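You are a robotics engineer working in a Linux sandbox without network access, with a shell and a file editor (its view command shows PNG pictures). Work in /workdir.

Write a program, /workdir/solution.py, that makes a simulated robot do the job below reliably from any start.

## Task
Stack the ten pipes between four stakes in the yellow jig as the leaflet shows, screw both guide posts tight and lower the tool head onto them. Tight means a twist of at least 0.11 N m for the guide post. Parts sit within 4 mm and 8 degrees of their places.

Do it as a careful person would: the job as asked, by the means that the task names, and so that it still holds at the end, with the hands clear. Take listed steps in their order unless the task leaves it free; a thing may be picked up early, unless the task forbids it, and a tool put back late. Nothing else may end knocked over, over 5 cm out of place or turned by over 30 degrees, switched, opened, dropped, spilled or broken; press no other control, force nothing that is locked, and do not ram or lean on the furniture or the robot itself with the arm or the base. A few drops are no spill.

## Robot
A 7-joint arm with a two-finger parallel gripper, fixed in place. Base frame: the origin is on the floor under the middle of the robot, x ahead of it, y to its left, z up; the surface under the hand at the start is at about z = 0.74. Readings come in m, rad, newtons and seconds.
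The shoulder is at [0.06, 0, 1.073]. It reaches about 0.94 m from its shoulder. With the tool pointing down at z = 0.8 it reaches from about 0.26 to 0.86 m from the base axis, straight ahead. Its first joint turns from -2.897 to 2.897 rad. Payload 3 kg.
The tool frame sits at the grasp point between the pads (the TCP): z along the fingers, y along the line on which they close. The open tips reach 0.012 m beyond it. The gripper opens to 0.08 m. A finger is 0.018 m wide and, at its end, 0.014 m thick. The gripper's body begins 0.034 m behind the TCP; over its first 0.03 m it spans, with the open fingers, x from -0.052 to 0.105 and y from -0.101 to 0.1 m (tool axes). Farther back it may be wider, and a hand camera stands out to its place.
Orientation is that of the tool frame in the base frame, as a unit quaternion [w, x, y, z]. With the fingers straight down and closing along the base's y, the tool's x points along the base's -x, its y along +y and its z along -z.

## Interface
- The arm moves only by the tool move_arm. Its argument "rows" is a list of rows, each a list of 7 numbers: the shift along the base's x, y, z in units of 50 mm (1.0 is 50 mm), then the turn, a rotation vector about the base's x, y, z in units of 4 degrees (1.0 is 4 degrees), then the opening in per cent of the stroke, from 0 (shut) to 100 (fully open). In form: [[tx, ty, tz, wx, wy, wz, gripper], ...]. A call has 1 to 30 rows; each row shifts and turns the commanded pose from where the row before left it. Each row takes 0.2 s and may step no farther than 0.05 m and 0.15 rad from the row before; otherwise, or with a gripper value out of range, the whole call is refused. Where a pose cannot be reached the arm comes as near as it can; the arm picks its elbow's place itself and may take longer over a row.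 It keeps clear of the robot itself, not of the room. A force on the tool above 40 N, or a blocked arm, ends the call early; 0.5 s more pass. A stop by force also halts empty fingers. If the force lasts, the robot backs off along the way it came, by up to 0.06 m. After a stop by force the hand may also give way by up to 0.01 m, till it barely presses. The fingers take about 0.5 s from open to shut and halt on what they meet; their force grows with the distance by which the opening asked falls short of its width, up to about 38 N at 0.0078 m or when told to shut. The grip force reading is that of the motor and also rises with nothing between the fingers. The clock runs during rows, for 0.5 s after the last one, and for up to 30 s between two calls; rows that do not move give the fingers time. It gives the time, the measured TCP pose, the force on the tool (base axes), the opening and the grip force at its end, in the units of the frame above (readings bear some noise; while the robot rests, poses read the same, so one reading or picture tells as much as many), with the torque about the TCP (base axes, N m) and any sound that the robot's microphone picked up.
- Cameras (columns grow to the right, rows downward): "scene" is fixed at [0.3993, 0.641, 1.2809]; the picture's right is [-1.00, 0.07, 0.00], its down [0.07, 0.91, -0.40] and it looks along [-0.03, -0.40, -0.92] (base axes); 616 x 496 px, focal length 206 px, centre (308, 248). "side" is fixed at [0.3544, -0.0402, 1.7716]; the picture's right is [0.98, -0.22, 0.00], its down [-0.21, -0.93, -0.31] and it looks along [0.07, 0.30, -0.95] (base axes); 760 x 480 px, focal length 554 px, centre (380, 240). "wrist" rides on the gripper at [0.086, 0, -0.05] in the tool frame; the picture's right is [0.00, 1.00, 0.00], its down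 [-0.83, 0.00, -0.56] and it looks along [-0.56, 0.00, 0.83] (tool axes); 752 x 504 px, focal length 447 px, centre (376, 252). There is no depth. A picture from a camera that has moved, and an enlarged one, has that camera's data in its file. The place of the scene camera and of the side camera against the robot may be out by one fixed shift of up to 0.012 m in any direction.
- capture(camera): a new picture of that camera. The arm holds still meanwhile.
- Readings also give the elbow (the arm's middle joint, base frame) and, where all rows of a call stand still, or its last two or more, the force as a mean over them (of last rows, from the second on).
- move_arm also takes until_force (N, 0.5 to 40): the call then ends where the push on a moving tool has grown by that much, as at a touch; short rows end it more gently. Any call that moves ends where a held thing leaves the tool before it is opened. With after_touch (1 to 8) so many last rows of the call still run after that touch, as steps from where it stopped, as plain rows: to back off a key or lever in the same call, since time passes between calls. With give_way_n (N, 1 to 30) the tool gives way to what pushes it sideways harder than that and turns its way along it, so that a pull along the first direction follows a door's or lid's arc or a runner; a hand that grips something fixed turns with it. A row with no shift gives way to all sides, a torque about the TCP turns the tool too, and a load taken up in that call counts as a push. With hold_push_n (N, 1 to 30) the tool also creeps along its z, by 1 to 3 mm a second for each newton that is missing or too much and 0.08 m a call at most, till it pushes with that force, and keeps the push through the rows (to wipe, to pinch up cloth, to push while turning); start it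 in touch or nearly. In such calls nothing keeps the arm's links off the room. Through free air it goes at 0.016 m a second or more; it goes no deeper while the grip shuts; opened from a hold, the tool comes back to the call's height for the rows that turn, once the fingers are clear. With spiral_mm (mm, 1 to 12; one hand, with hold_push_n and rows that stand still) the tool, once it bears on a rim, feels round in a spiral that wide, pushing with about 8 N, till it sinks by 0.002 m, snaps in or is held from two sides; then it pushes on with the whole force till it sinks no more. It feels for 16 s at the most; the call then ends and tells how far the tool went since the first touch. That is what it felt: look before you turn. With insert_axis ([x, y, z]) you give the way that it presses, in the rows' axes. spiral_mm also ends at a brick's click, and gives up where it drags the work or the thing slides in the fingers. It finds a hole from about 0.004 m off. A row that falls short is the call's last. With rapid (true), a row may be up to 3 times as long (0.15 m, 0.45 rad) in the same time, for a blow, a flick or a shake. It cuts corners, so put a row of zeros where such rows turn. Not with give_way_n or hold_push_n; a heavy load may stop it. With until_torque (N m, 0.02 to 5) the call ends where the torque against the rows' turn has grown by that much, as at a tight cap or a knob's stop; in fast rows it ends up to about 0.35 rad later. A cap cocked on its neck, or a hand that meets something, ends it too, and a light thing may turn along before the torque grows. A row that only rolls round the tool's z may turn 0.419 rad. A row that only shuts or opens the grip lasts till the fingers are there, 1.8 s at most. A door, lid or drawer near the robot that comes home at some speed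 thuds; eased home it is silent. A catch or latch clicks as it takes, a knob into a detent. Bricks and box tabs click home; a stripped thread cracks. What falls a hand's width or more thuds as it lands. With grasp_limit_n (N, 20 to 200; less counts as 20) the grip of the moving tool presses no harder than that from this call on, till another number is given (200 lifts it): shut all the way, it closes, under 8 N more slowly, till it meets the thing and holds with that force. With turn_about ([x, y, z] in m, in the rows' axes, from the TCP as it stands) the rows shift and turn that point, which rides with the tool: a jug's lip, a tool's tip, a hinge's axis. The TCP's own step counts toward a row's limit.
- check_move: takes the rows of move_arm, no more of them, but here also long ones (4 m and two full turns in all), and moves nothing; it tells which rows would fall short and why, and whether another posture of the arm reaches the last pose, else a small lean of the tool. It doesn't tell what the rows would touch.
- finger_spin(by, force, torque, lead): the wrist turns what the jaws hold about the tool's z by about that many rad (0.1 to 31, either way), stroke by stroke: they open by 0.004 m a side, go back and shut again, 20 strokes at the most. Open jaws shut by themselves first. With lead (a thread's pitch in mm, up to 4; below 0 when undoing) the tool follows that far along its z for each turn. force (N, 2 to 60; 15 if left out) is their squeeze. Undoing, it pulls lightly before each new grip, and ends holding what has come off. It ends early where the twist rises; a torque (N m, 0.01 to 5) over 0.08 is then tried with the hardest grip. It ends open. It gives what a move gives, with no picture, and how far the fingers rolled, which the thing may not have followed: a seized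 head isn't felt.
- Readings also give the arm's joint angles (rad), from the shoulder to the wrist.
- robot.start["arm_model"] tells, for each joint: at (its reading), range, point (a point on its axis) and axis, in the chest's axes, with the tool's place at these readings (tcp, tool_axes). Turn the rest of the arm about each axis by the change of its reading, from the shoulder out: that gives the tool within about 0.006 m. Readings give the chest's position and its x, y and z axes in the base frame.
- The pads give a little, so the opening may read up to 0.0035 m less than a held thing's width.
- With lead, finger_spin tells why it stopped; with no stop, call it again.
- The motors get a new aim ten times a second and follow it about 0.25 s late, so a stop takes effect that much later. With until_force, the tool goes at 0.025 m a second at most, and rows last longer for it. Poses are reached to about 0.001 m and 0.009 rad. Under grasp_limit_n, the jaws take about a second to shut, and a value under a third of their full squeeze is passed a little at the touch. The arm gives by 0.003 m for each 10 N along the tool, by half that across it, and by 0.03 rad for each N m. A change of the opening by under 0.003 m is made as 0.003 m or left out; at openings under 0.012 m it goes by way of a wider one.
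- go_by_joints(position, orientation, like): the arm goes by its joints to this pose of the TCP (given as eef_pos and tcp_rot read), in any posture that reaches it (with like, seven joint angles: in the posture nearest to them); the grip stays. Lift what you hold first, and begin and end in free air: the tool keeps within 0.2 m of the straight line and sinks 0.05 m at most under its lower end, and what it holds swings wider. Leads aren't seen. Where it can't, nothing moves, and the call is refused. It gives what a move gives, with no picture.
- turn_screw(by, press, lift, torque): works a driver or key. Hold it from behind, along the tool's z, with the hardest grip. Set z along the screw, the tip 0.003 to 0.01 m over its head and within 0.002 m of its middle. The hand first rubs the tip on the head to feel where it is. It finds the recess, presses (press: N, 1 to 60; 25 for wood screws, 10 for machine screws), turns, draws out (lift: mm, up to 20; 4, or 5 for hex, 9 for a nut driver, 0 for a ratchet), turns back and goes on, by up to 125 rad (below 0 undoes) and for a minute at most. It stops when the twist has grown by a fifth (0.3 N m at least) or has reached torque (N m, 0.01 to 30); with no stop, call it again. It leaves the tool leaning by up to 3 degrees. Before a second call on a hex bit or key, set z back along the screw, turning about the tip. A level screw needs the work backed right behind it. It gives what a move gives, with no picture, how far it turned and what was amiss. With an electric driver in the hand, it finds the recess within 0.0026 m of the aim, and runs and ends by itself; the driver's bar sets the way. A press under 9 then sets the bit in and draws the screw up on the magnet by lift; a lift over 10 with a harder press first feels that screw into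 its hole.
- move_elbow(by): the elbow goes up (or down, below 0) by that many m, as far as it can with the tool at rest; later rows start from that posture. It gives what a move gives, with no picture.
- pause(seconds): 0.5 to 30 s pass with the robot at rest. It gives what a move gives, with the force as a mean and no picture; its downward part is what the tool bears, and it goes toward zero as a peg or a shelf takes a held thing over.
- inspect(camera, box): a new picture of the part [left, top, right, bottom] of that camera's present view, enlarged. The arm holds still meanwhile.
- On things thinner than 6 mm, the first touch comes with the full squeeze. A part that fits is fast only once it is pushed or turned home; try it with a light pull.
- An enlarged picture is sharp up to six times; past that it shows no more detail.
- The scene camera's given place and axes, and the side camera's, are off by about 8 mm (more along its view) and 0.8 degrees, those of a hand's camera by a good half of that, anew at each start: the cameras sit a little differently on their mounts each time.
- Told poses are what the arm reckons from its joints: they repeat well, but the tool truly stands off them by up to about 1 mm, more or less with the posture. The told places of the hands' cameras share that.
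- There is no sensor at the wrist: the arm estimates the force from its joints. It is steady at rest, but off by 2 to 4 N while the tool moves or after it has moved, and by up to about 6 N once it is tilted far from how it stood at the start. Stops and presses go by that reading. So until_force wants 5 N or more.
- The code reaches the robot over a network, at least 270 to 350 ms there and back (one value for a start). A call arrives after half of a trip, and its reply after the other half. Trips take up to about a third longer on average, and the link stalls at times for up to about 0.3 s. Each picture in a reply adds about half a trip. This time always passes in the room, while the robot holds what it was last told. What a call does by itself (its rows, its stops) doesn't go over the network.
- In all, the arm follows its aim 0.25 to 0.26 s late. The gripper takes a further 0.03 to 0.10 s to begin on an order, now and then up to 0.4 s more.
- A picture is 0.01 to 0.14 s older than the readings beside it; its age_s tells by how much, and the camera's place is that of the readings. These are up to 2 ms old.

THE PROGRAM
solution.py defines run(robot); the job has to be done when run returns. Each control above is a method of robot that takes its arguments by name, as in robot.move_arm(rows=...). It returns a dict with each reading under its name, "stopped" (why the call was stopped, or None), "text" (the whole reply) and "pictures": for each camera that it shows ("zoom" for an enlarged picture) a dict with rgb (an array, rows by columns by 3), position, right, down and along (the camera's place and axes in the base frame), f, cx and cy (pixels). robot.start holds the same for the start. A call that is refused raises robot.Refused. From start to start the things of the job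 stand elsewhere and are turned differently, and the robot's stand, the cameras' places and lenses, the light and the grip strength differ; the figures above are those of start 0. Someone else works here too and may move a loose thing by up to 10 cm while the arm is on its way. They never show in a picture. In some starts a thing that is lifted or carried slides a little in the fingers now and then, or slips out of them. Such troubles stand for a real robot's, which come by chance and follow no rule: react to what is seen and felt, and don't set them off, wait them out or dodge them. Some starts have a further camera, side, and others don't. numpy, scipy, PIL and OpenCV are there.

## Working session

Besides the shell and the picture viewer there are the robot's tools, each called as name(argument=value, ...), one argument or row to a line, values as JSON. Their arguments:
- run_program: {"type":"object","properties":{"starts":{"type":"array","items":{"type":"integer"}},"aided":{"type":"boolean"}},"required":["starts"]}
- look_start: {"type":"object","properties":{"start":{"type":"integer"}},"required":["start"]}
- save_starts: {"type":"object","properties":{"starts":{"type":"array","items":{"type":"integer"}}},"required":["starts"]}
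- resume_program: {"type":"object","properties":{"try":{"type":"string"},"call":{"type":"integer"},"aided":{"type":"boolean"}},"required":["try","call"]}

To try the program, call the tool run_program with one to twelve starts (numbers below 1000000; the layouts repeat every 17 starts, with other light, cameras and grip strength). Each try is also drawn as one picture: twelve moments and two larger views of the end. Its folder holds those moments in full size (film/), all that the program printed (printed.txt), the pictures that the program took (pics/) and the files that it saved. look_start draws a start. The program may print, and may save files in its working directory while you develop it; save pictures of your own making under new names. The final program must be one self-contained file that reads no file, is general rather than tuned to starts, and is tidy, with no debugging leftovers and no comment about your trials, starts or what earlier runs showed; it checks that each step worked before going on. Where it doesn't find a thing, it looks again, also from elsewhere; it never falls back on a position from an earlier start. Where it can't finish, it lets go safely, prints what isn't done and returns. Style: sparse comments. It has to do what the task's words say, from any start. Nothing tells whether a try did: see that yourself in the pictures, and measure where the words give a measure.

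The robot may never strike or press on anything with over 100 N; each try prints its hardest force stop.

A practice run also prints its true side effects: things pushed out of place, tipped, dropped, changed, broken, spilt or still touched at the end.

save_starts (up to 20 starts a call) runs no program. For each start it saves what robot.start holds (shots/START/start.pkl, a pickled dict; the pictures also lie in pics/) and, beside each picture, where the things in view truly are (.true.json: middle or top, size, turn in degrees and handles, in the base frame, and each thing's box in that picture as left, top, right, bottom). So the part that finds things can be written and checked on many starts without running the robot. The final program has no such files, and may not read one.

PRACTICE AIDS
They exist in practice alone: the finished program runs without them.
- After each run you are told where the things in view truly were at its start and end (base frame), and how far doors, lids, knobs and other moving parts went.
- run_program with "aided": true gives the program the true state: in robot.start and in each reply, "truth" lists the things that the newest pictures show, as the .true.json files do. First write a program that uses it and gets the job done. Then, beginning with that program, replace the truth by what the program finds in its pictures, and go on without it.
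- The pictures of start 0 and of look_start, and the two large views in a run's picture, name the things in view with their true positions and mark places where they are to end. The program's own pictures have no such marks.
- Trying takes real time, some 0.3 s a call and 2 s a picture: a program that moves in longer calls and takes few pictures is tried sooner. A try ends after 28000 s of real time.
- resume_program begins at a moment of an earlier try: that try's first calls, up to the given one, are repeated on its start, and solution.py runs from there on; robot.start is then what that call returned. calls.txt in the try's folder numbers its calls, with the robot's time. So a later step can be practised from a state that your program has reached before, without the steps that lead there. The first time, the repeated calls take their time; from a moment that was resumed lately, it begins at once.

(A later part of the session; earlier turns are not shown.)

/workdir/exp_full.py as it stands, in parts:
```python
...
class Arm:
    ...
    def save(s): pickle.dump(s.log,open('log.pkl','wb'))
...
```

```bash
cd /workdir && ls && cat lib1.py && cat exp_full.py | sed -n '/^def run/,$p' | head -300
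```

```text
cal003.npy
dump.py
exp_full.py
lib0.py
lib1.py
m1.py
m2.py
m3.py
m4.py
meas.py
pics
runs
sheet.py
shots
solution.py
start0
v
import numpy as np, cv2, pickle
from scipy.spatial.transform import Rotation as Rot
np.set_printoptions(precision=4,suppress=True,linewidth=150)
d=np.radians
def quat_R(q): return Rot.from_quat([q[1],q[2],q[3],q[0]]).as_matrix()
def toolR(yaw,pitch=0.0,roll=0.0):
    c,s=np.cos(yaw),np.sin(yaw)
    R=np.array([[-c,-s,0],[-s,c,0],[0,0,-1.0]])
    return R@Rot.from_rotvec([roll,0,0]).as_matrix()@Rot.from_rotvec([0,-pitch,0]).as_matrix()
def span(p,R):
    F=p-.207*R[:,2]-[.06,0,1.073]; h=F@R[:,2]
    return np.hypot(np.linalg.norm(F-h*R[:,2])-.088,h)
class Arm:
    def __init__(s,robot,g=100):
        s.r=robot; s.last=robot.start; s.g=g; s.log=[]; s.cp,s.cR=s.p,s.R; s.truth=robot.start.get('truth')
    @property
    def p(s): return np.array(s.last['eef_pos'])
    @property
    def R(s): return quat_R(s.last['tcp_rot'])
    def say(s,tag):
        l=s.last; print(tag,l['time'],'F',l['contact_force'],'w',l['width'],l['gripper_force'],(l['stopped'] or '')[:150],[x for x in l['text'].split('\n') if 'sound' in x or 'heard' in x or 'short' in x or 'micro' in x] or '')
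    def sync(s): s.cp,s.cR=s.p,s.R
    def go(s,*way,g=None,step=0.04,hold=0,tag='',**kw):
        if g is not None: s.g=g
        rows=[];cp,cR=s.cp,s.cR
        for p,R in way:
            dd=p-cp; w=Rot.from_matrix(R@cR.T).as_rotvec()
            n=int(max(1,np.ceil(np.linalg.norm(dd)/step),np.ceil(np.linalg.norm(w)/0.14)))
            rows+=[list(dd/n/0.05)+list(np.degrees(w)/n/4)+[s.g]]*n; cp,cR=np.array(p),R
        rows+=[[0]*6+[s.g]]*hold
        while rows:
            s.last=s.r.move_arm(rows=rows[:30],**kw); rows=rows[30:]
            if s.last['stopped']: break
        e=s.p-cp; er=Rot.from_matrix(s.R@cR.T).as_rotvec()
        s.say('%s go z %.4f span %.3f err %s %s'%(tag,s.p[2],span(cp,cR),np.round(e*1000,1),np.round(np.degrees(er),1)))
        if s.last['stopped'] or np.linalg.norm(e)>.004: s.sync()
        else: s.cp,s.cR=cp+.2*e,Rot.from_rotvec(.2*er).as_matrix()@cR
        return s.last
    def grip(s,g,n=1,**kw):
        s.g=g; s.last=s.r.move_arm(rows=[[0]*6+[g]]*n,**kw); s.say('grip')
    def cap(s,tag,box=None,cam='wrist'):
        r=s.r.capture(camera=cam) if box is None else s.r.inspect(camera=cam,box=box)
        p=dict(list(r['pictures'].values())[0]); s.truth=r.get('truth')
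        s.log.append(dict(tag=tag,pic=p,pos=s.last['eef_pos'],rot=s.last['tcp_rot'],width=s.last['width'],truth=s.truth))
    def save(s): pickle.dump(s.log,open('log.pkl','wb'))
U=np.array([1,-1,0])/2**.5; V=np.array([1,1,0])/2**.5; Z=np.array([0,0,1.])
def run(robot):
    a=Arm(robot)
    try: job(robot,a)
    finally: a.save()
def job(robot,a):
    T=things(a.truth)
    J=np.array([t for t in T if t['name']=='guide post'][0]['centre'])-.4*U+.045*V; J[2]=0
    P=lambda u,v,z: J+u*U+v*V+z*Z
    def view(target,yaw,pitch,dist):
        while True:
            R=toolR(d(yaw),d(pitch))
            p=target-R@np.array([-0.5622,0,0.827])*dist-R@np.array([0.086,0,-0.05])
            if span(p,R)<.705: break
            pitch+=2
        a.go((p,R),tag='view')
    def head():
        t=[t for t in things(a.truth) if 'head' in t['name']][0]
        return np.array(t['centre'])*[1,1,0],(t['yaw']+45+90)%180-90
    a.go((P(0,-.1,1.12),toolR(d(45)))); a.cap('over')
    for yaw,pitch,dist in [(-35,-10,.34),(45,-25,.3),(125,-10,.34),(45,5,.3)]:
        view(P(0,0,0.76),yaw,pitch,dist); a.cap('jig')
    h,hy=head()
    if (h-J)@V+.124*abs(np.sin(d(hy)))>-.07:
        R=toolR(d(45+hy)); a.go((h+.88*Z,R),g=100); a.cap('headsrc'); a.go((h+.813*Z,R)); a.grip(0); a.go((h+.83*Z,R)); a.cap('headheld')
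        R=toolR(d(45)); a.go((P(0,-.155,.83),R)); a.go((P(0,-.155,.81),R),until_force=6); a.grip(100); a.go((P(0,-.155,.95),R))
    view(P(.32,0,.78),45,-10,.42); a.cap('survey')
    view(P(-.32,0,.78),45,-10,.42); a.cap('survey')
    for v,(su,sv) in zip([-.0825,-.0275,.0275,.0825],[(.083,.045),(-.083,.045),(.083,-.045),(-.083,-.045)]):
        p=P(-.4,v,.807); t=0
        while span(p,toolR(d(45),d(t)))>.708: t+=1
        R=toolR(d(45),d(t)); print('STAKE',v,t)
        a.go((p+.11*Z,R),(p+.04*Z,R),g=40); a.cap('stakesrc')
        a.go((p,R)); a.grip(0)
        q=P(su,sv,.807+.006)
        a.go((p+.10*Z,R),(q+.095*Z,R),(q+.03*Z,R)); a.cap('stakeheld')
        if a.last['width']<.005 or a.last['stopped']: print('LOST'); a.go((q+.2*Z,R)); a.cap('lost'); a.cap('lost',cam='scene'); continue
        a.go((q+.03*Z,R))
        a.go((q-.004*Z,R),until_force=7); a.grip(40); a.go((q+.1*Z,R)); a.cap('stakeput')
    pitch=.0387; rise=.0276; z0=.790
    seats=[(1.5,0,0,0),(.5,0,-.012,0),(-.5,0,-.012,0),(-1.5,0,0,27),(1,1,0,0),(0,1,-.012,0),(-1,1,-.012,0),(.5,2,0,0),(-.5,2,-.012,0),(0,3,0,0)]
    src=[(-.259,-.128),(-.262,-.064),(-.2665,0),(-.263,.064),(-.2665,.128),(.2655,-.128),(.260,-.064),(.261,0),(.2578,.064),(.267,.128)]
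    for (u,v),(k,row,shift,roll) in zip(src,seats):
        c=P(u,v,.7715); yaw=135 if u<0 else -45; sg=1 if u<0 else -1
        t=15 if v>.1 else 0
        while span(c-.0045*toolR(d(yaw),0,d(sg*t))[:,2],toolR(d(yaw),0,d(sg*t)))>.711 and t<32: t+=1
        R=toolR(d(yaw),0,d(sg*t)); print('PIPE',u,v,t,R[:,2]@V)
        assert R[:,2]@V>=-1e-6
        p=c-.0045*R[:,2]; top=max(.87,z0+row*rise+.06)
        a.go((p*[1,1,0]+(top+.02)*Z-.03*R[:,2],R),(p-.05*R[:,2],R),g=58); a.cap('pipesrc')
        a.go((p,R)); a.grip(0)
        R2=toolR(d(45),0,d(roll)); 
        if roll and R2[:,2]@U<0: R2=toolR(d(45),0,d(-roll))
        lift=.0085 if roll else (.0073 if row==0 else .0053) if shift else 0
        q=P(k*pitch+shift,0,z0+row*rise+lift)-.0045*R2[:,2]
        a.go((p-.03*R[:,2],R),((p-.03*R[:,2])*[1,1,0]+top*Z,R),(q*[1,1,0]+top*Z,R2),(q+.015*Z,R2)); a.cap('pipeheld')
        if a.last['width']<.02 or a.last['stopped']: print('LOST'); a.go((q+.2*Z,R2)); a.cap('lost'); a.cap('lost',cam='scene'); continue
        a.go((q-(0 if roll else .004)*Z,R2),until_force=6)
        a.grip(48); a.go((a.cp-.03*R2[:,2],R2),step=.005); a.go((q+.09*Z,toolR(d(45)))); a.cap('pipeput')
    for v,bu in ((-.045,-.124),(.045,.124)):
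        p=P(.4,v,.922); t=0; yaw=20
        while span(p+.04*Z,toolR(d(yaw),d(t)))>.708: t+=1
        R=toolR(d(yaw),d(t)); print('POST',v,t)
        a.go((a.cp*[1,1,0]+1.03*Z,a.cR),(p+.1*Z-.03*R[:,2],R),(p-.05*R[:,2]+.01*Z,R),g=45); a.cap('postsrc')
        a.go((p-.02*R[:,2],R),(p,R)); a.grip(0)
        q=P(bu,0,.922+.0126)
        a.go((p+.03*Z,R),(P(.33,v,1.0),R),(P(.2,0,1.08 if bu<0 else 1.0),R),(q*[1,1,0]+(1.08 if bu<0 else 1.0)*Z,R),(q+.015*Z,R)); a.cap('postheld')
        if a.last['width']<.005 or a.last['stopped']: print('LOST'); a.go((q+.2*Z,R)); a.cap('lost'); a.cap('lost',cam='scene'); continue
        a.go((q+.015*Z,R))
        a.go((q-.006*Z,R),until_force=6)
        if t:
            q=a.cp; a.grip(45); a.cap('postfree'); R=toolR(d(yaw)); a.go((q+.002*Z,R)); a.cap('postfree')
        for i in range(3):
            a.last=robot.finger_spin(by=30,force=30,torque=0.2,lead=1.5); a.say('spin z %.4f'%a.p[2]); print(a.last['text'].split('\n')[-3:])
            if 'rose' in a.last['text']: break
        a.sync(); a.cap('posttight'); a.go((a.cp+.09*Z,a.cR),g=45)
        j7=a.last['joint angles'][6]; y=np.arctan2(-a.cR[1,0],-a.cR[0,0]); az=np.arctan2(a.cp[1],a.cp[0]-.06)
        y+=2*np.pi*np.round((az-j7-y)/2/np.pi)
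        a.go(*[(a.cp,toolR(y+(d(45)-y)*k/3)) for k in(1,2,3)]); a.cap('postput')
    a.go((P(0,-.15,1.03),toolR(d(45)))); a.cap('headfind')
    h,hy=head(); t=20 if (h-J)@V>-.135 else 0
    R=toolR(d(45+hy),d(t)); a.go((h+.813*Z-.07*R[:,2],R),g=100); a.cap('headsrc')
    h2,hy2=head(); print('head',h,hy,h2,hy2); h=h2; R=toolR(d(45+hy2),d(t))
    a.go((h+.813*Z-.04*R[:,2],R),(h+.813*Z,R)); a.grip(0)
    R2=toolR(d(45),d(t)); q=P(0,0,.813+.154)
    a.go((h+.85*Z,R),(h+1.02*Z,R2),(q+.05*Z,R2),(q+.04*Z,R2)); a.cap('headheld')
    a.go((q+.04*Z,R2)); a.go((q-.005*Z,R2),until_force=8); a.grip(100); a.go((q+.1*Z,R2)); a.cap('headput')
    view(P(0,0,.85),45,15,.35); a.cap('end')
```

```bash
cd /workdir && cat meas.py && cat m2.py && cat dump.py sheet.py && ls runs runs/007_start101
```

```text
import numpy as np, cv2, pickle
from scipy.spatial.transform import Rotation as Rot
from scipy.optimize import least_squares
class View:
    def __init__(s,pic):
        s.rgb=pic['rgb']; s.p0=np.array(pic['position'],float)
        R=np.stack([pic['right'],pic['down'],pic['along']],1).astype(float)
        u,_,vt=np.linalg.svd(R); s.R0=u@vt
        s.f,s.cx,s.cy=pic['f'],pic['cx'],pic['cy']
        s.img=cv2.GaussianBlur(s.rgb.astype(np.float32),(0,0),0.7)
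        s.set(np.zeros(6))
    def set(s,c):
        s.p=s.p0+s.R0@c[:3]; s.R=s.R0@Rot.from_rotvec(c[3:6]).as_matrix()
        s.fs=1+(c[6] if len(c)>6 else 0); s.k=(c[7] if len(c)>7 else 0)
    def px(s,X):
        c=(np.asarray(X)-s.p)@s.R
        n=c[...,:2]/c[...,2:]
        n=n*(1+s.k*(n**2).sum(-1,keepdims=True))
        return n*s.f*s.fs+[s.cx-.5,s.cy-.5]
    def ray(s,uv):
        uv=np.asarray(uv,float); d=np.concatenate([(uv-[s.cx-.5,s.cy-.5])/s.f/s.fs,np.ones(uv.shape[:-1]+(1,))],-1)@s.R.T
        return d/np.linalg.norm(d,axis=-1,keepdims=True)
    def on(s,uv,z):
        d=s.ray(uv); return s.p+d*((z-s.p[2])/d[...,2:])
def tri(obs):
    A=np.zeros((3,3));b=np.zeros(3)
    for v,uv in obs:
        d=v.ray(uv);M=np.eye(3)-np.outer(d,d);A+=M;b+=M@v.p
    return np.linalg.solve(A,b)
def circle(c,r,n=40):
    a=np.linspace(0,2*np.pi,n,endpoint=False); z=0*a
    return np.array(c)+r*np.stack([np.cos(a),np.sin(a),z],1), np.stack([-np.sin(a),np.cos(a),z],1)
def line(a,b,n=20):
    a,b=np.array(a,float),np.array(b,float); t=(np.arange(n)+.5)/n
    return a+t[:,None]*(b-a), np.tile((b-a)/np.linalg.norm(b-a),(n,1))
def cat(L): return np.concatenate([l[0] for l in L]),np.concatenate([l[1] for l in L])
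def search(v,X,T,L):
    p=v.px(X); t=v.px(X+T*1e-4)-p; t/=np.linalg.norm(t,axis=1,keepdims=True)+1e-12; n=np.stack([t[:,1],-t[:,0]],1)
    s=np.arange(-L-1,L+1.01,.5)
    prof=0
    for k in(-1,0,1):
        g=(p[:,None]+s[None,:,None]*n[:,None]+k*t[:,None]).astype(np.float32)
        prof=prof+cv2.remap(v.img,g[...,0],g[...,1],cv2.INTER_LINEAR)/3
    G=np.linalg.norm(prof[:,2:]-prof[:,:-2],axis=2); s=s[1:-1]
    pk=np.zeros_like(G); pk[:,1:-1]=np.where((G[:,1:-1]>=G[:,2:])&(G[:,1:-1]>G[:,:-2]),G[:,1:-1],0)
    i=np.clip((pk*np.exp(-.5*(s/L)**2)).argmax(1),1,len(s)-2); k=np.arange(len(p))
    a,b,c=G[k,i-1],G[k,i],G[k,i+1]
    o=s[i]+.25*(a-c)/np.minimum(a-2*b+c,-1e-6)
    h,w=v.img.shape[:2]
    ok=(pk[k,i]>6)&(p[:,0]>L+2)&(p[:,0]<w-L-3)&(p[:,1]>L+2)&(p[:,1]<h-L-3)
    return p+o[:,None]*n,n,ok
def fit(views,model,x0,Ls,sig=None,setc=None):
    x=np.array(x0,float)
    for L in Ls:
        if setc: setc(x)
        M=[search(v,*model(x,v),L) for v in views]
        def res(y):
            if setc: setc(y)
            r=[((v.px(model(y,v)[0])-q)*n).sum(1)[ok] for v,(q,n,ok) in zip(views,M)]
            if sig is not None: r.append((y-x0)/sig*.3)
            return np.concatenate(r)
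        s=least_squares(res,x,loss='cauchy',f_scale=max(.3,L/5),x_scale=1e-3,max_nfev=15); x=s.x
        print(L,len(s.fun),np.median(abs(s.fun)).round(3))
    if setc: setc(x)
    return x
def draw(v,X,k=2,crop=None):
    im=cv2.resize(v.rgb[...,::-1],None,fx=k,fy=k,interpolation=cv2.INTER_CUBIC)
    for p in v.px(X):
        cv2.circle(im,tuple(np.round(((p+.5)*k-.5)*16).astype(int).tolist()),14,(255,0,255),-1,cv2.LINE_AA,4)
    if crop: im=im[crop[1]*k:crop[3]*k,crop[0]*k:crop[2]*k]
    return im
def Rz(a): return Rot.from_rotvec([0,0,a]).as_matrix()
from meas import *
import sys
np.set_printoptions(precision=5,suppress=True,linewidth=150)
L=pickle.load(open('runs/003_start0/log.pkl','rb')); V=[View(l['pic']) for l in L]
views=[V[i] for i in (3,4,5,6,7,8,9,10,14)]
names='x y yaw z0 | a b bu bz br bi su sv sz sr si'.split()
def model(x,v):
    X,Y,yaw,z,a,b,bu,bz,br,bi,su,sv,sz,sr,si=x[8:]
    E=[line([-a,-b,0],[a,-b,0],50),line([-a,b,0],[a,b,0],50),line([a,-b,0],[a,b,0],25),line([-a,-b,0],[-a,b,0],25)]
    for s in(1,-1):
        E+=[circle([s*bu,0,bz],br),circle([s*bu,0,bz],bi,20)]
        for t in(1,-1): E+=[circle([s*su,t*sv,sz],sr,24),circle([s*su,t*sv,sz],si,24)]
    P,T=cat(E);R=Rz(yaw)
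    return P@R.T+[X,Y,z],T@R.T
def setc(x):
    for v in V: v.set(x[:8])
x0=np.r_[np.zeros(8),0.4755+.0057,0.3235-.0029,-np.pi/4,.7495,.1485,.073,.123,.0215,.015,.005,.0824,.044,.0225,.012,.007]
sig=np.r_[[.004]*3,[.01]*3,1e-6,1e-6,[.01]*4,[1e-5]*11]
x=fit(views,model,x0,[10,8,6,4],sig,setc)
sig[12:]=.003
x=fit(views,model,x,[4,3,2,2,2],sig,setc)
print(x)
sig[6:8]=.05
y=fit(views,model,x,[2,2],sig,setc)
print(y); setc(x)
np.save('cal003.npy',x)
cv2.imwrite('v/a.png',np.vstack([draw(V[10],model(x,None)[0],2,(0,60,752,400)),draw(V[4],model(x,None)[0],2,(0,100,752,400))]))
import pickle,sys,cv2,os
d=sys.argv[1]
L=pickle.load(open(d+'/log.pkl','rb'))
os.makedirs(d+'/x',exist_ok=True)
for i,l in enumerate(L):
    cv2.imwrite(f"{d}/x/{i:02d}_{l['tag']}.png",l['pic']['rgb'][...,::-1])
import sys
from PIL import Image, ImageDraw
def sheet(paths,out,cols,scale=1.0):
    ims=[Image.open(p).convert('RGB') for p in paths]
    w=int(max(i.width for i in ims)*scale);h=int(max(i.height for i in ims)*scale)
    rows=(len(ims)+cols-1)//cols
    S=Image.new('RGB',(w*cols,h*rows))
    for k,(i,p) in enumerate(zip(ims,paths)):
        i=i.resize((int(i.width*scale),int(i.height*scale)),Image.LANCZOS)
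        ImageDraw.Draw(i).text((3,3),p[-40:],fill=(0,255,0))
        S.paste(i,((k%cols)*w,(k//cols)*h))
    S.save(out)
if __name__=='__main__':
    sheet(sys.argv[4:],sys.argv[1],int(sys.argv[2]),float(sys.argv[3]))
runs:
002_start0
003_start0
004_start0
005_start12
006_start12
007_start101
007_start103
007_start104
007_start107
007_start108
007_start112
007_start113
007_start117

runs/007_start101:
calls.txt
film
film.png
log.pkl
pics
printed.txt
solution.py
```

```bash
cd /workdir && for s in 101 112; do python3 dump.py runs/007_start$s; ls runs/007_start$s/x | tr '\n' ' '; echo; grep -n -B6 -A4 "left the tool" runs/007_start$s/printed.txt | cut -c1-260; done
```

```text
00_over.png 01_jig.png 02_jig.png 03_jig.png 04_jig.png 05_survey.png 06_survey.png 07_stakesrc.png 08_stakeheld.png 09_stakeput.png 10_stakesrc.png 11_stakeheld.png 12_stakeput.png 13_stakesrc.png 14_stakeheld.png 15_stakeput.png 16_stakesrc.png 17_stakeheld.png 18_stakeput.png 19_pipesrc.png 20_pipeheld.png 21_pipeput.png 22_pipesrc.png 23_pipeheld.png 24_pipeput.png 25_pipesrc.png 26_pipeheld.png 27_pipeput.png 28_pipesrc.png 29_pipeheld.png 30_pipeput.png 31_pipesrc.png 32_pipeheld.png 33_pipeput.png 34_pipesrc.png 35_pipeheld.png 36_pipeput.png 37_pipesrc.png 38_pipeheld.png 39_pipeput.png 40_pipesrc.png 41_pipeheld.png 42_pipeput.png 43_pipesrc.png 44_pipeheld.png 45_pipeput.png 46_pipesrc.png 47_pipeheld.png 48_pipeput.png 49_postsrc.png 50_postheld.png 51_posttight.png 52_postput.png 53_postsrc.png 54_postheld.png 55_lost.png 56_lost.png 57_headfind.png 58_headsrc.png 59_headheld.png 60_headput.png 61_end.png 
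143- go z 1.0206 span 0.517 err [-0.1 -0.4  0. ] [0. 0. 0.] 381.7 F [0.6, 0.8, -1.6] w 0.0357 0.1  
144- go z 1.0205 span 0.518 err [-0.4 -0.3 -0.1] [-0.2 -0.1 -0.4] 383.1 F [0.8, -0.2, -1.7] w 0.0357 0.0  
145-POST 0.045 0
146- go z 0.9833 span 0.667 err [ 0.4 -0.2  1.3] [-0.   0.1 -0.2] 387.9 F [0.1, -0.4, 0.0] w 0.0357 0.1  
147- go z 0.9225 span 0.660 err [-0.3  0.6  0.5] [-0.   0.1 -0.1] 389.8 F [1.8, -1.8, -0.2] w 0.0357 0.1  
148-grip 391.1 F [1.9, -1.4, 0.3] w 0.0157 42.8  
149: go z 0.9927 span 0.509 err [ 184.1 -120.8   43.1] [-0.1  0.1 -0.2] 392.6 F [1.9, -0.6, -1.0] w 0.0 32.7 stopped in row 4: the held thing left the tool; the commanded pose is now the measured one 
150-LOST
151- go z 1.1340 span 0.569 err [-0.2  0.  -0.6] [-0.2  0.1 -0.2] 395.4 F [2.5, -0.1, -1.1] w 0.0 33.8  
152- go z 1.0302 span 0.373 err [-0.7 -0.1  0.2] [ 0.1 -0.3  0.1] 398.4 F [2.2, 0.6, -1.2] w 0.0 33.2  
153- go z 0.8788 span 0.291 err [ 0.1 -0.1  0. ] [-0.1  0.2  0.1] 400.9 F [1.0, -0.9, -0.9] w 0.0794 0.1  
00_over.png 01_jig.png 02_jig.png 03_jig.png 04_jig.png 05_survey.png 06_survey.png 07_stakesrc.png 08_stakeheld.png 09_stakeput.png 10_stakesrc.png 11_stakeheld.png 12_lost.png 13_lost.png 14_stakesrc.png 15_stakeheld.png 16_stakeput.png 17_stakesrc.png 18_stakeheld.png 19_stakeput.png 20_pipesrc.png 21_pipeheld.png 22_pipeput.png 23_pipesrc.png 24_pipeheld.png 25_pipeput.png 26_pipesrc.png 27_pipeheld.png 28_pipeput.png 29_pipesrc.png 30_pipeheld.png 31_pipeput.png 32_pipesrc.png 33_pipeheld.png 34_pipeput.png 35_pipesrc.png 36_pipeheld.png 37_pipeput.png 38_pipesrc.png 39_pipeheld.png 40_pipeput.png 41_pipesrc.png 42_pipeheld.png 43_pipeput.png 44_pipesrc.png 45_pipeheld.png 46_pipeput.png 47_pipesrc.png 48_pipeheld.png 49_pipeput.png 50_postsrc.png 51_postheld.png 52_posttight.png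 53_postput.png 54_postsrc.png 55_postheld.png 56_lost.png 57_lost.png 58_headfind.png 59_headsrc.png 60_headheld.png 61_headput.png 62_end.png 
15-grip 38.4 F [-1.7, -0.8, 1.3] w 0.0322 0.1  
16- go z 0.9132 span 0.532 err [ 0.  -0.6  0.2] [-0.2 -0.2  0.3] 39.7 F [-0.6, -2.1, -1.1] w 0.0322 0.0  
17-STAKE -0.0275 0
18- go z 0.8474 span 0.640 err [ 0.8 -0.5  0.4] [-0.  -0.3  0.3] 44.0 F [-0.6, -1.5, 1.3] w 0.0322 0.0  
19- go z 0.8067 span 0.642 err [ 0.  -0.8 -0.3] [-0.2 -0.2  0.3] 45.7 F [-1.2, 0.1, 0.5] w 0.0322 0.0  
20-grip 46.9 F [-2.6, 1.4, 0.3] w 0.0112 44.4  
21: go z 0.9073 span 0.552 err [-257.   160.5   64.3] [-0.1 -0.1  0.3] 48.6 F [-1.4, -1.5, 0.6] w 0.0 31.1 stopped in row 4: the held thing left the tool; the commanded pose is now the measured one 
22-LOST
23- go z 1.0126 span 0.570 err [ 0.1  0.  -0.4] [0.1 0.1 0. ] 51.6 F [0.6, -1.0, -0.1] w 0.0 31.1  
24-STAKE 0.0275 0
25- go z 0.8471 span 0.682 err [0.4 0.4 0.1] [ 0.  -0.1 -0.1] 55.5 F [0.7, -0.9, 1.1] w 0.032 0.0  
--
141- go z 1.0223 span 0.541 err [-0.2 -0.6  0.2] [0.1 0.1 0. ] 366.8 F [0.5, -0.9, 1.5] w 0.0356 0.0  
142- go z 1.0218 span 0.543 err [-0.5 -0.3 -0.3] [-0.1  0.1 -0.2] 368.1 F [-0.4, -0.7, 0.6] w 0.0356 0.1  
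143-POST 0.045 0
144- go z 0.9829 span 0.618 err [-0.   0.1  0.9] [0.2 0.  0. ] 372.7 F [0.1, -0.7, 1.8] w 0.0356 0.1  
145- go z 0.9225 span 0.609 err [-0.2  0.5  0.5] [0.2 0.  0. ] 374.6 F [-0.1, -1.4, 0.5] w 0.0356 0.2  
146-grip 375.8 F [0.0, -1.4, 0.4] w 0.0156 43.8  
147: go z 0.9997 span 0.493 err [ 173.6 -112.1   50.1] [0.1 0.  0. ] 377.6 F [0.6, 0.2, 1.2] w 0.0 34.4 stopped in row 5: the held thing left the tool; the commanded pose is now the measured one 
148-LOST
149- go z 1.1344 span 0.555 err [-0.3 -0.3 -0.2] [ 0.1  0.  -0.1] 380.2 F [-0.4, -2.0, 0.2] w 0.0 34.1  
150- go z 1.0297 span 0.380 err [ 0.4 -0.5 -0.3] [ 0.3 -0.1  0.1] 383.0 F [-0.5, -1.2, 1.1] w 0.0 34.0  
151- go z 0.8839 span 0.328 err [-0.4  0.   0.9] [ 0.1  0.3 -0.2] 385.1 F [-1.4, -0.7, 1.4] w 0.08 0.1  
```

View /workdir/runs/007_start112/film.png

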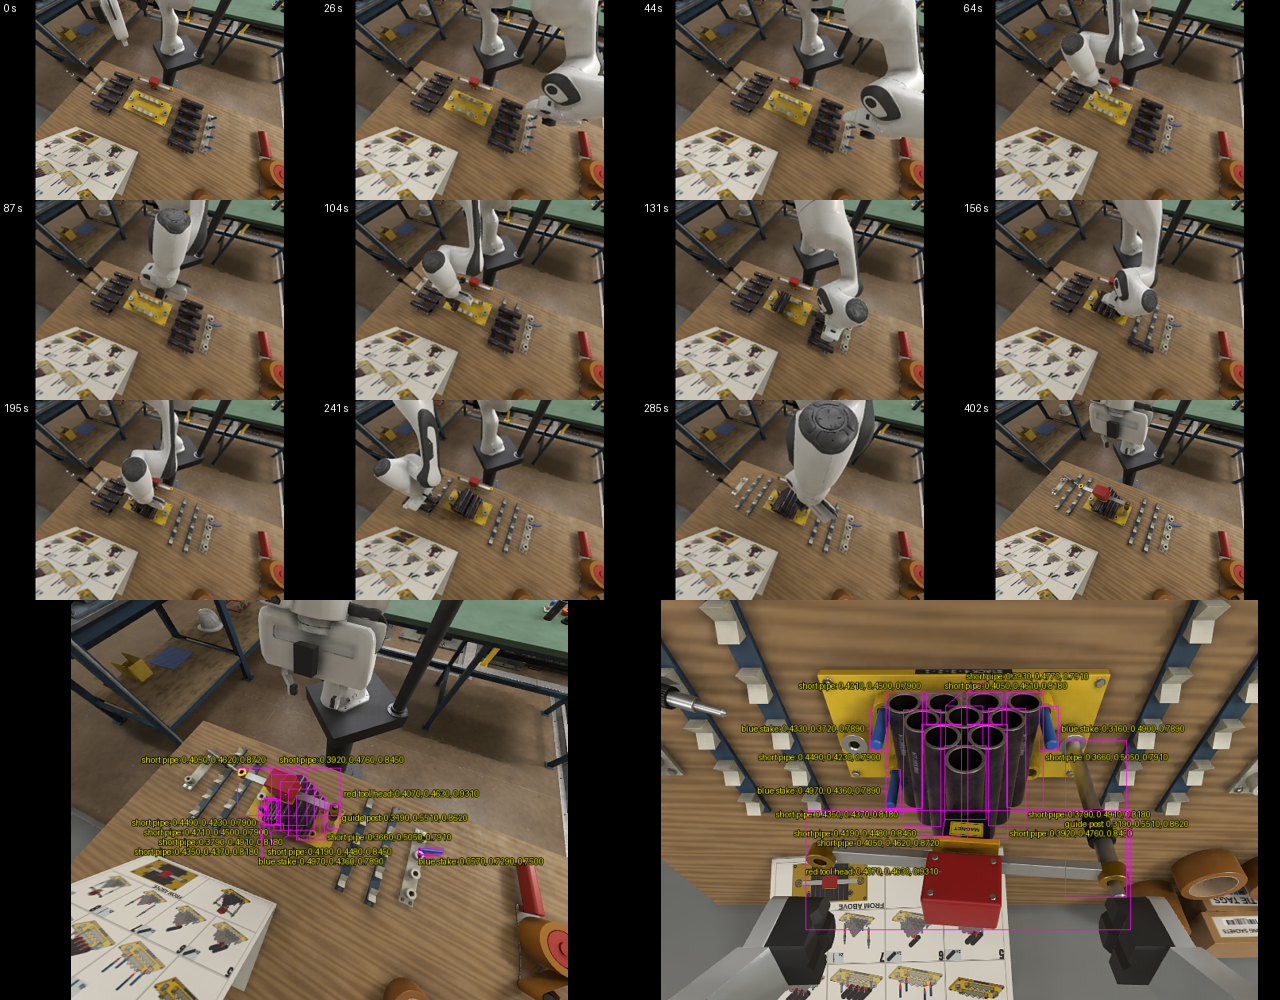

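View /workdir/runs/007_start101/film.png

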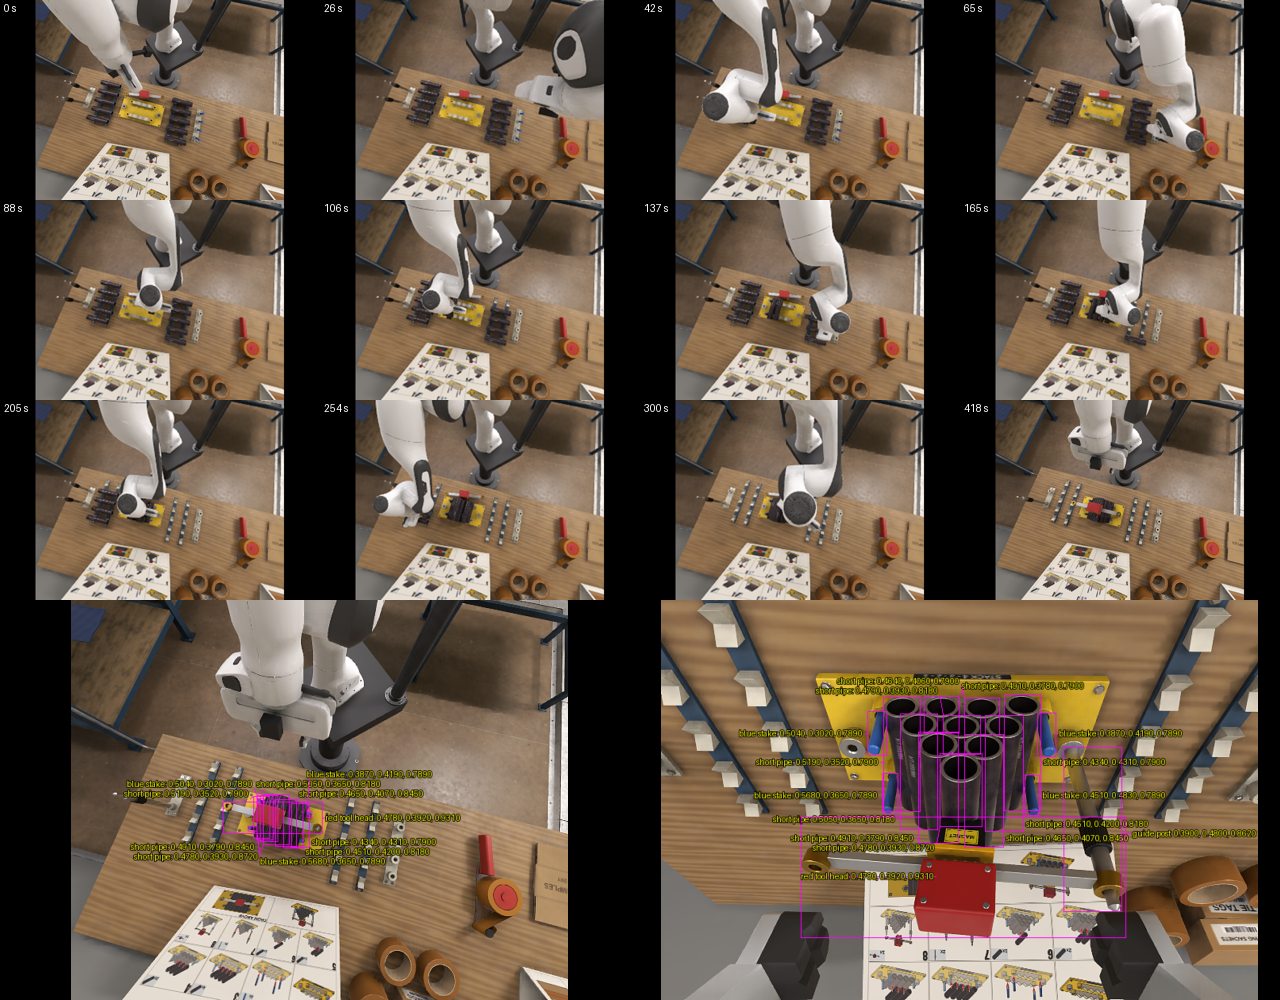

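```bash
cd /workdir && python3 - <<'E'
from PIL import Image
import glob
ims=[]
for s,fs in ((101,['56_lost','55_lost','57_headfind']),(112,['57_lost','13_lost','14_stakesrc'])):
    for f in fs:
        im=Image.open(f'runs/007_start{s}/x/{f}.png'); print(im.size)
        if im.size[0]!=752:
            w,h=im.size
            im=im.crop((0,int(h*.25),w//2,int(h*.75))) if f!='13_lost' else im.crop((w//2,int(h*.35),w,int(h*.85)))
            im=im.resize((752,int(752*im.size[1]/im.size[0])),Image.LANCZOS).crop((0,0,752,504))
        ims.append(im)
S=Image.new('RGB',(752*3,504*2))
for k,i in enumerate(ims): S.paste(i,((k%3)*752,(k//3)*504))
S.resize((1880,840)).save('v/a.png')
E
cat runs/007_start112/calls.txt | head -40 | cut -c1-200
```

```text
(616, 496)
(752, 504)
(752, 504)
(616, 496)
(616, 496)
(752, 504)
1 1.9 s move_arm
2 2.2 s capture
3 5.4 s move_arm
4 5.7 s capture
5 8.9 s move_arm
6 9.2 s capture
7 12.3 s move_arm
8 12.6 s capture
9 15.7 s move_arm
10 16.0 s capture
11 18.8 s move_arm
12 19.0 s capture
13 23.4 s move_arm
14 23.6 s capture
15 26.0 s move_arm
16 26.3 s capture
17 27.6 s move_arm
18 28.8 s move_arm
19 33.2 s move_arm
20 33.5 s capture
21 34.6 s move_arm
22 37.2 s move_arm
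23 38.4 s move_arm
24 39.7 s move_arm
25 40.0 s capture
26 44.0 s move_arm
27 44.2 s capture
28 45.7 s move_arm
29 46.9 s move_arm
30 48.6 s move_arm
31 48.9 s capture
32 51.6 s move_arm
33 52.0 s capture
34 52.4 s capture
35 55.5 s move_arm
36 55.8 s capture
37 57.2 s move_arm
38 58.3 s move_arm
39 62.7 s move_arm
40 63.0 s capture
```

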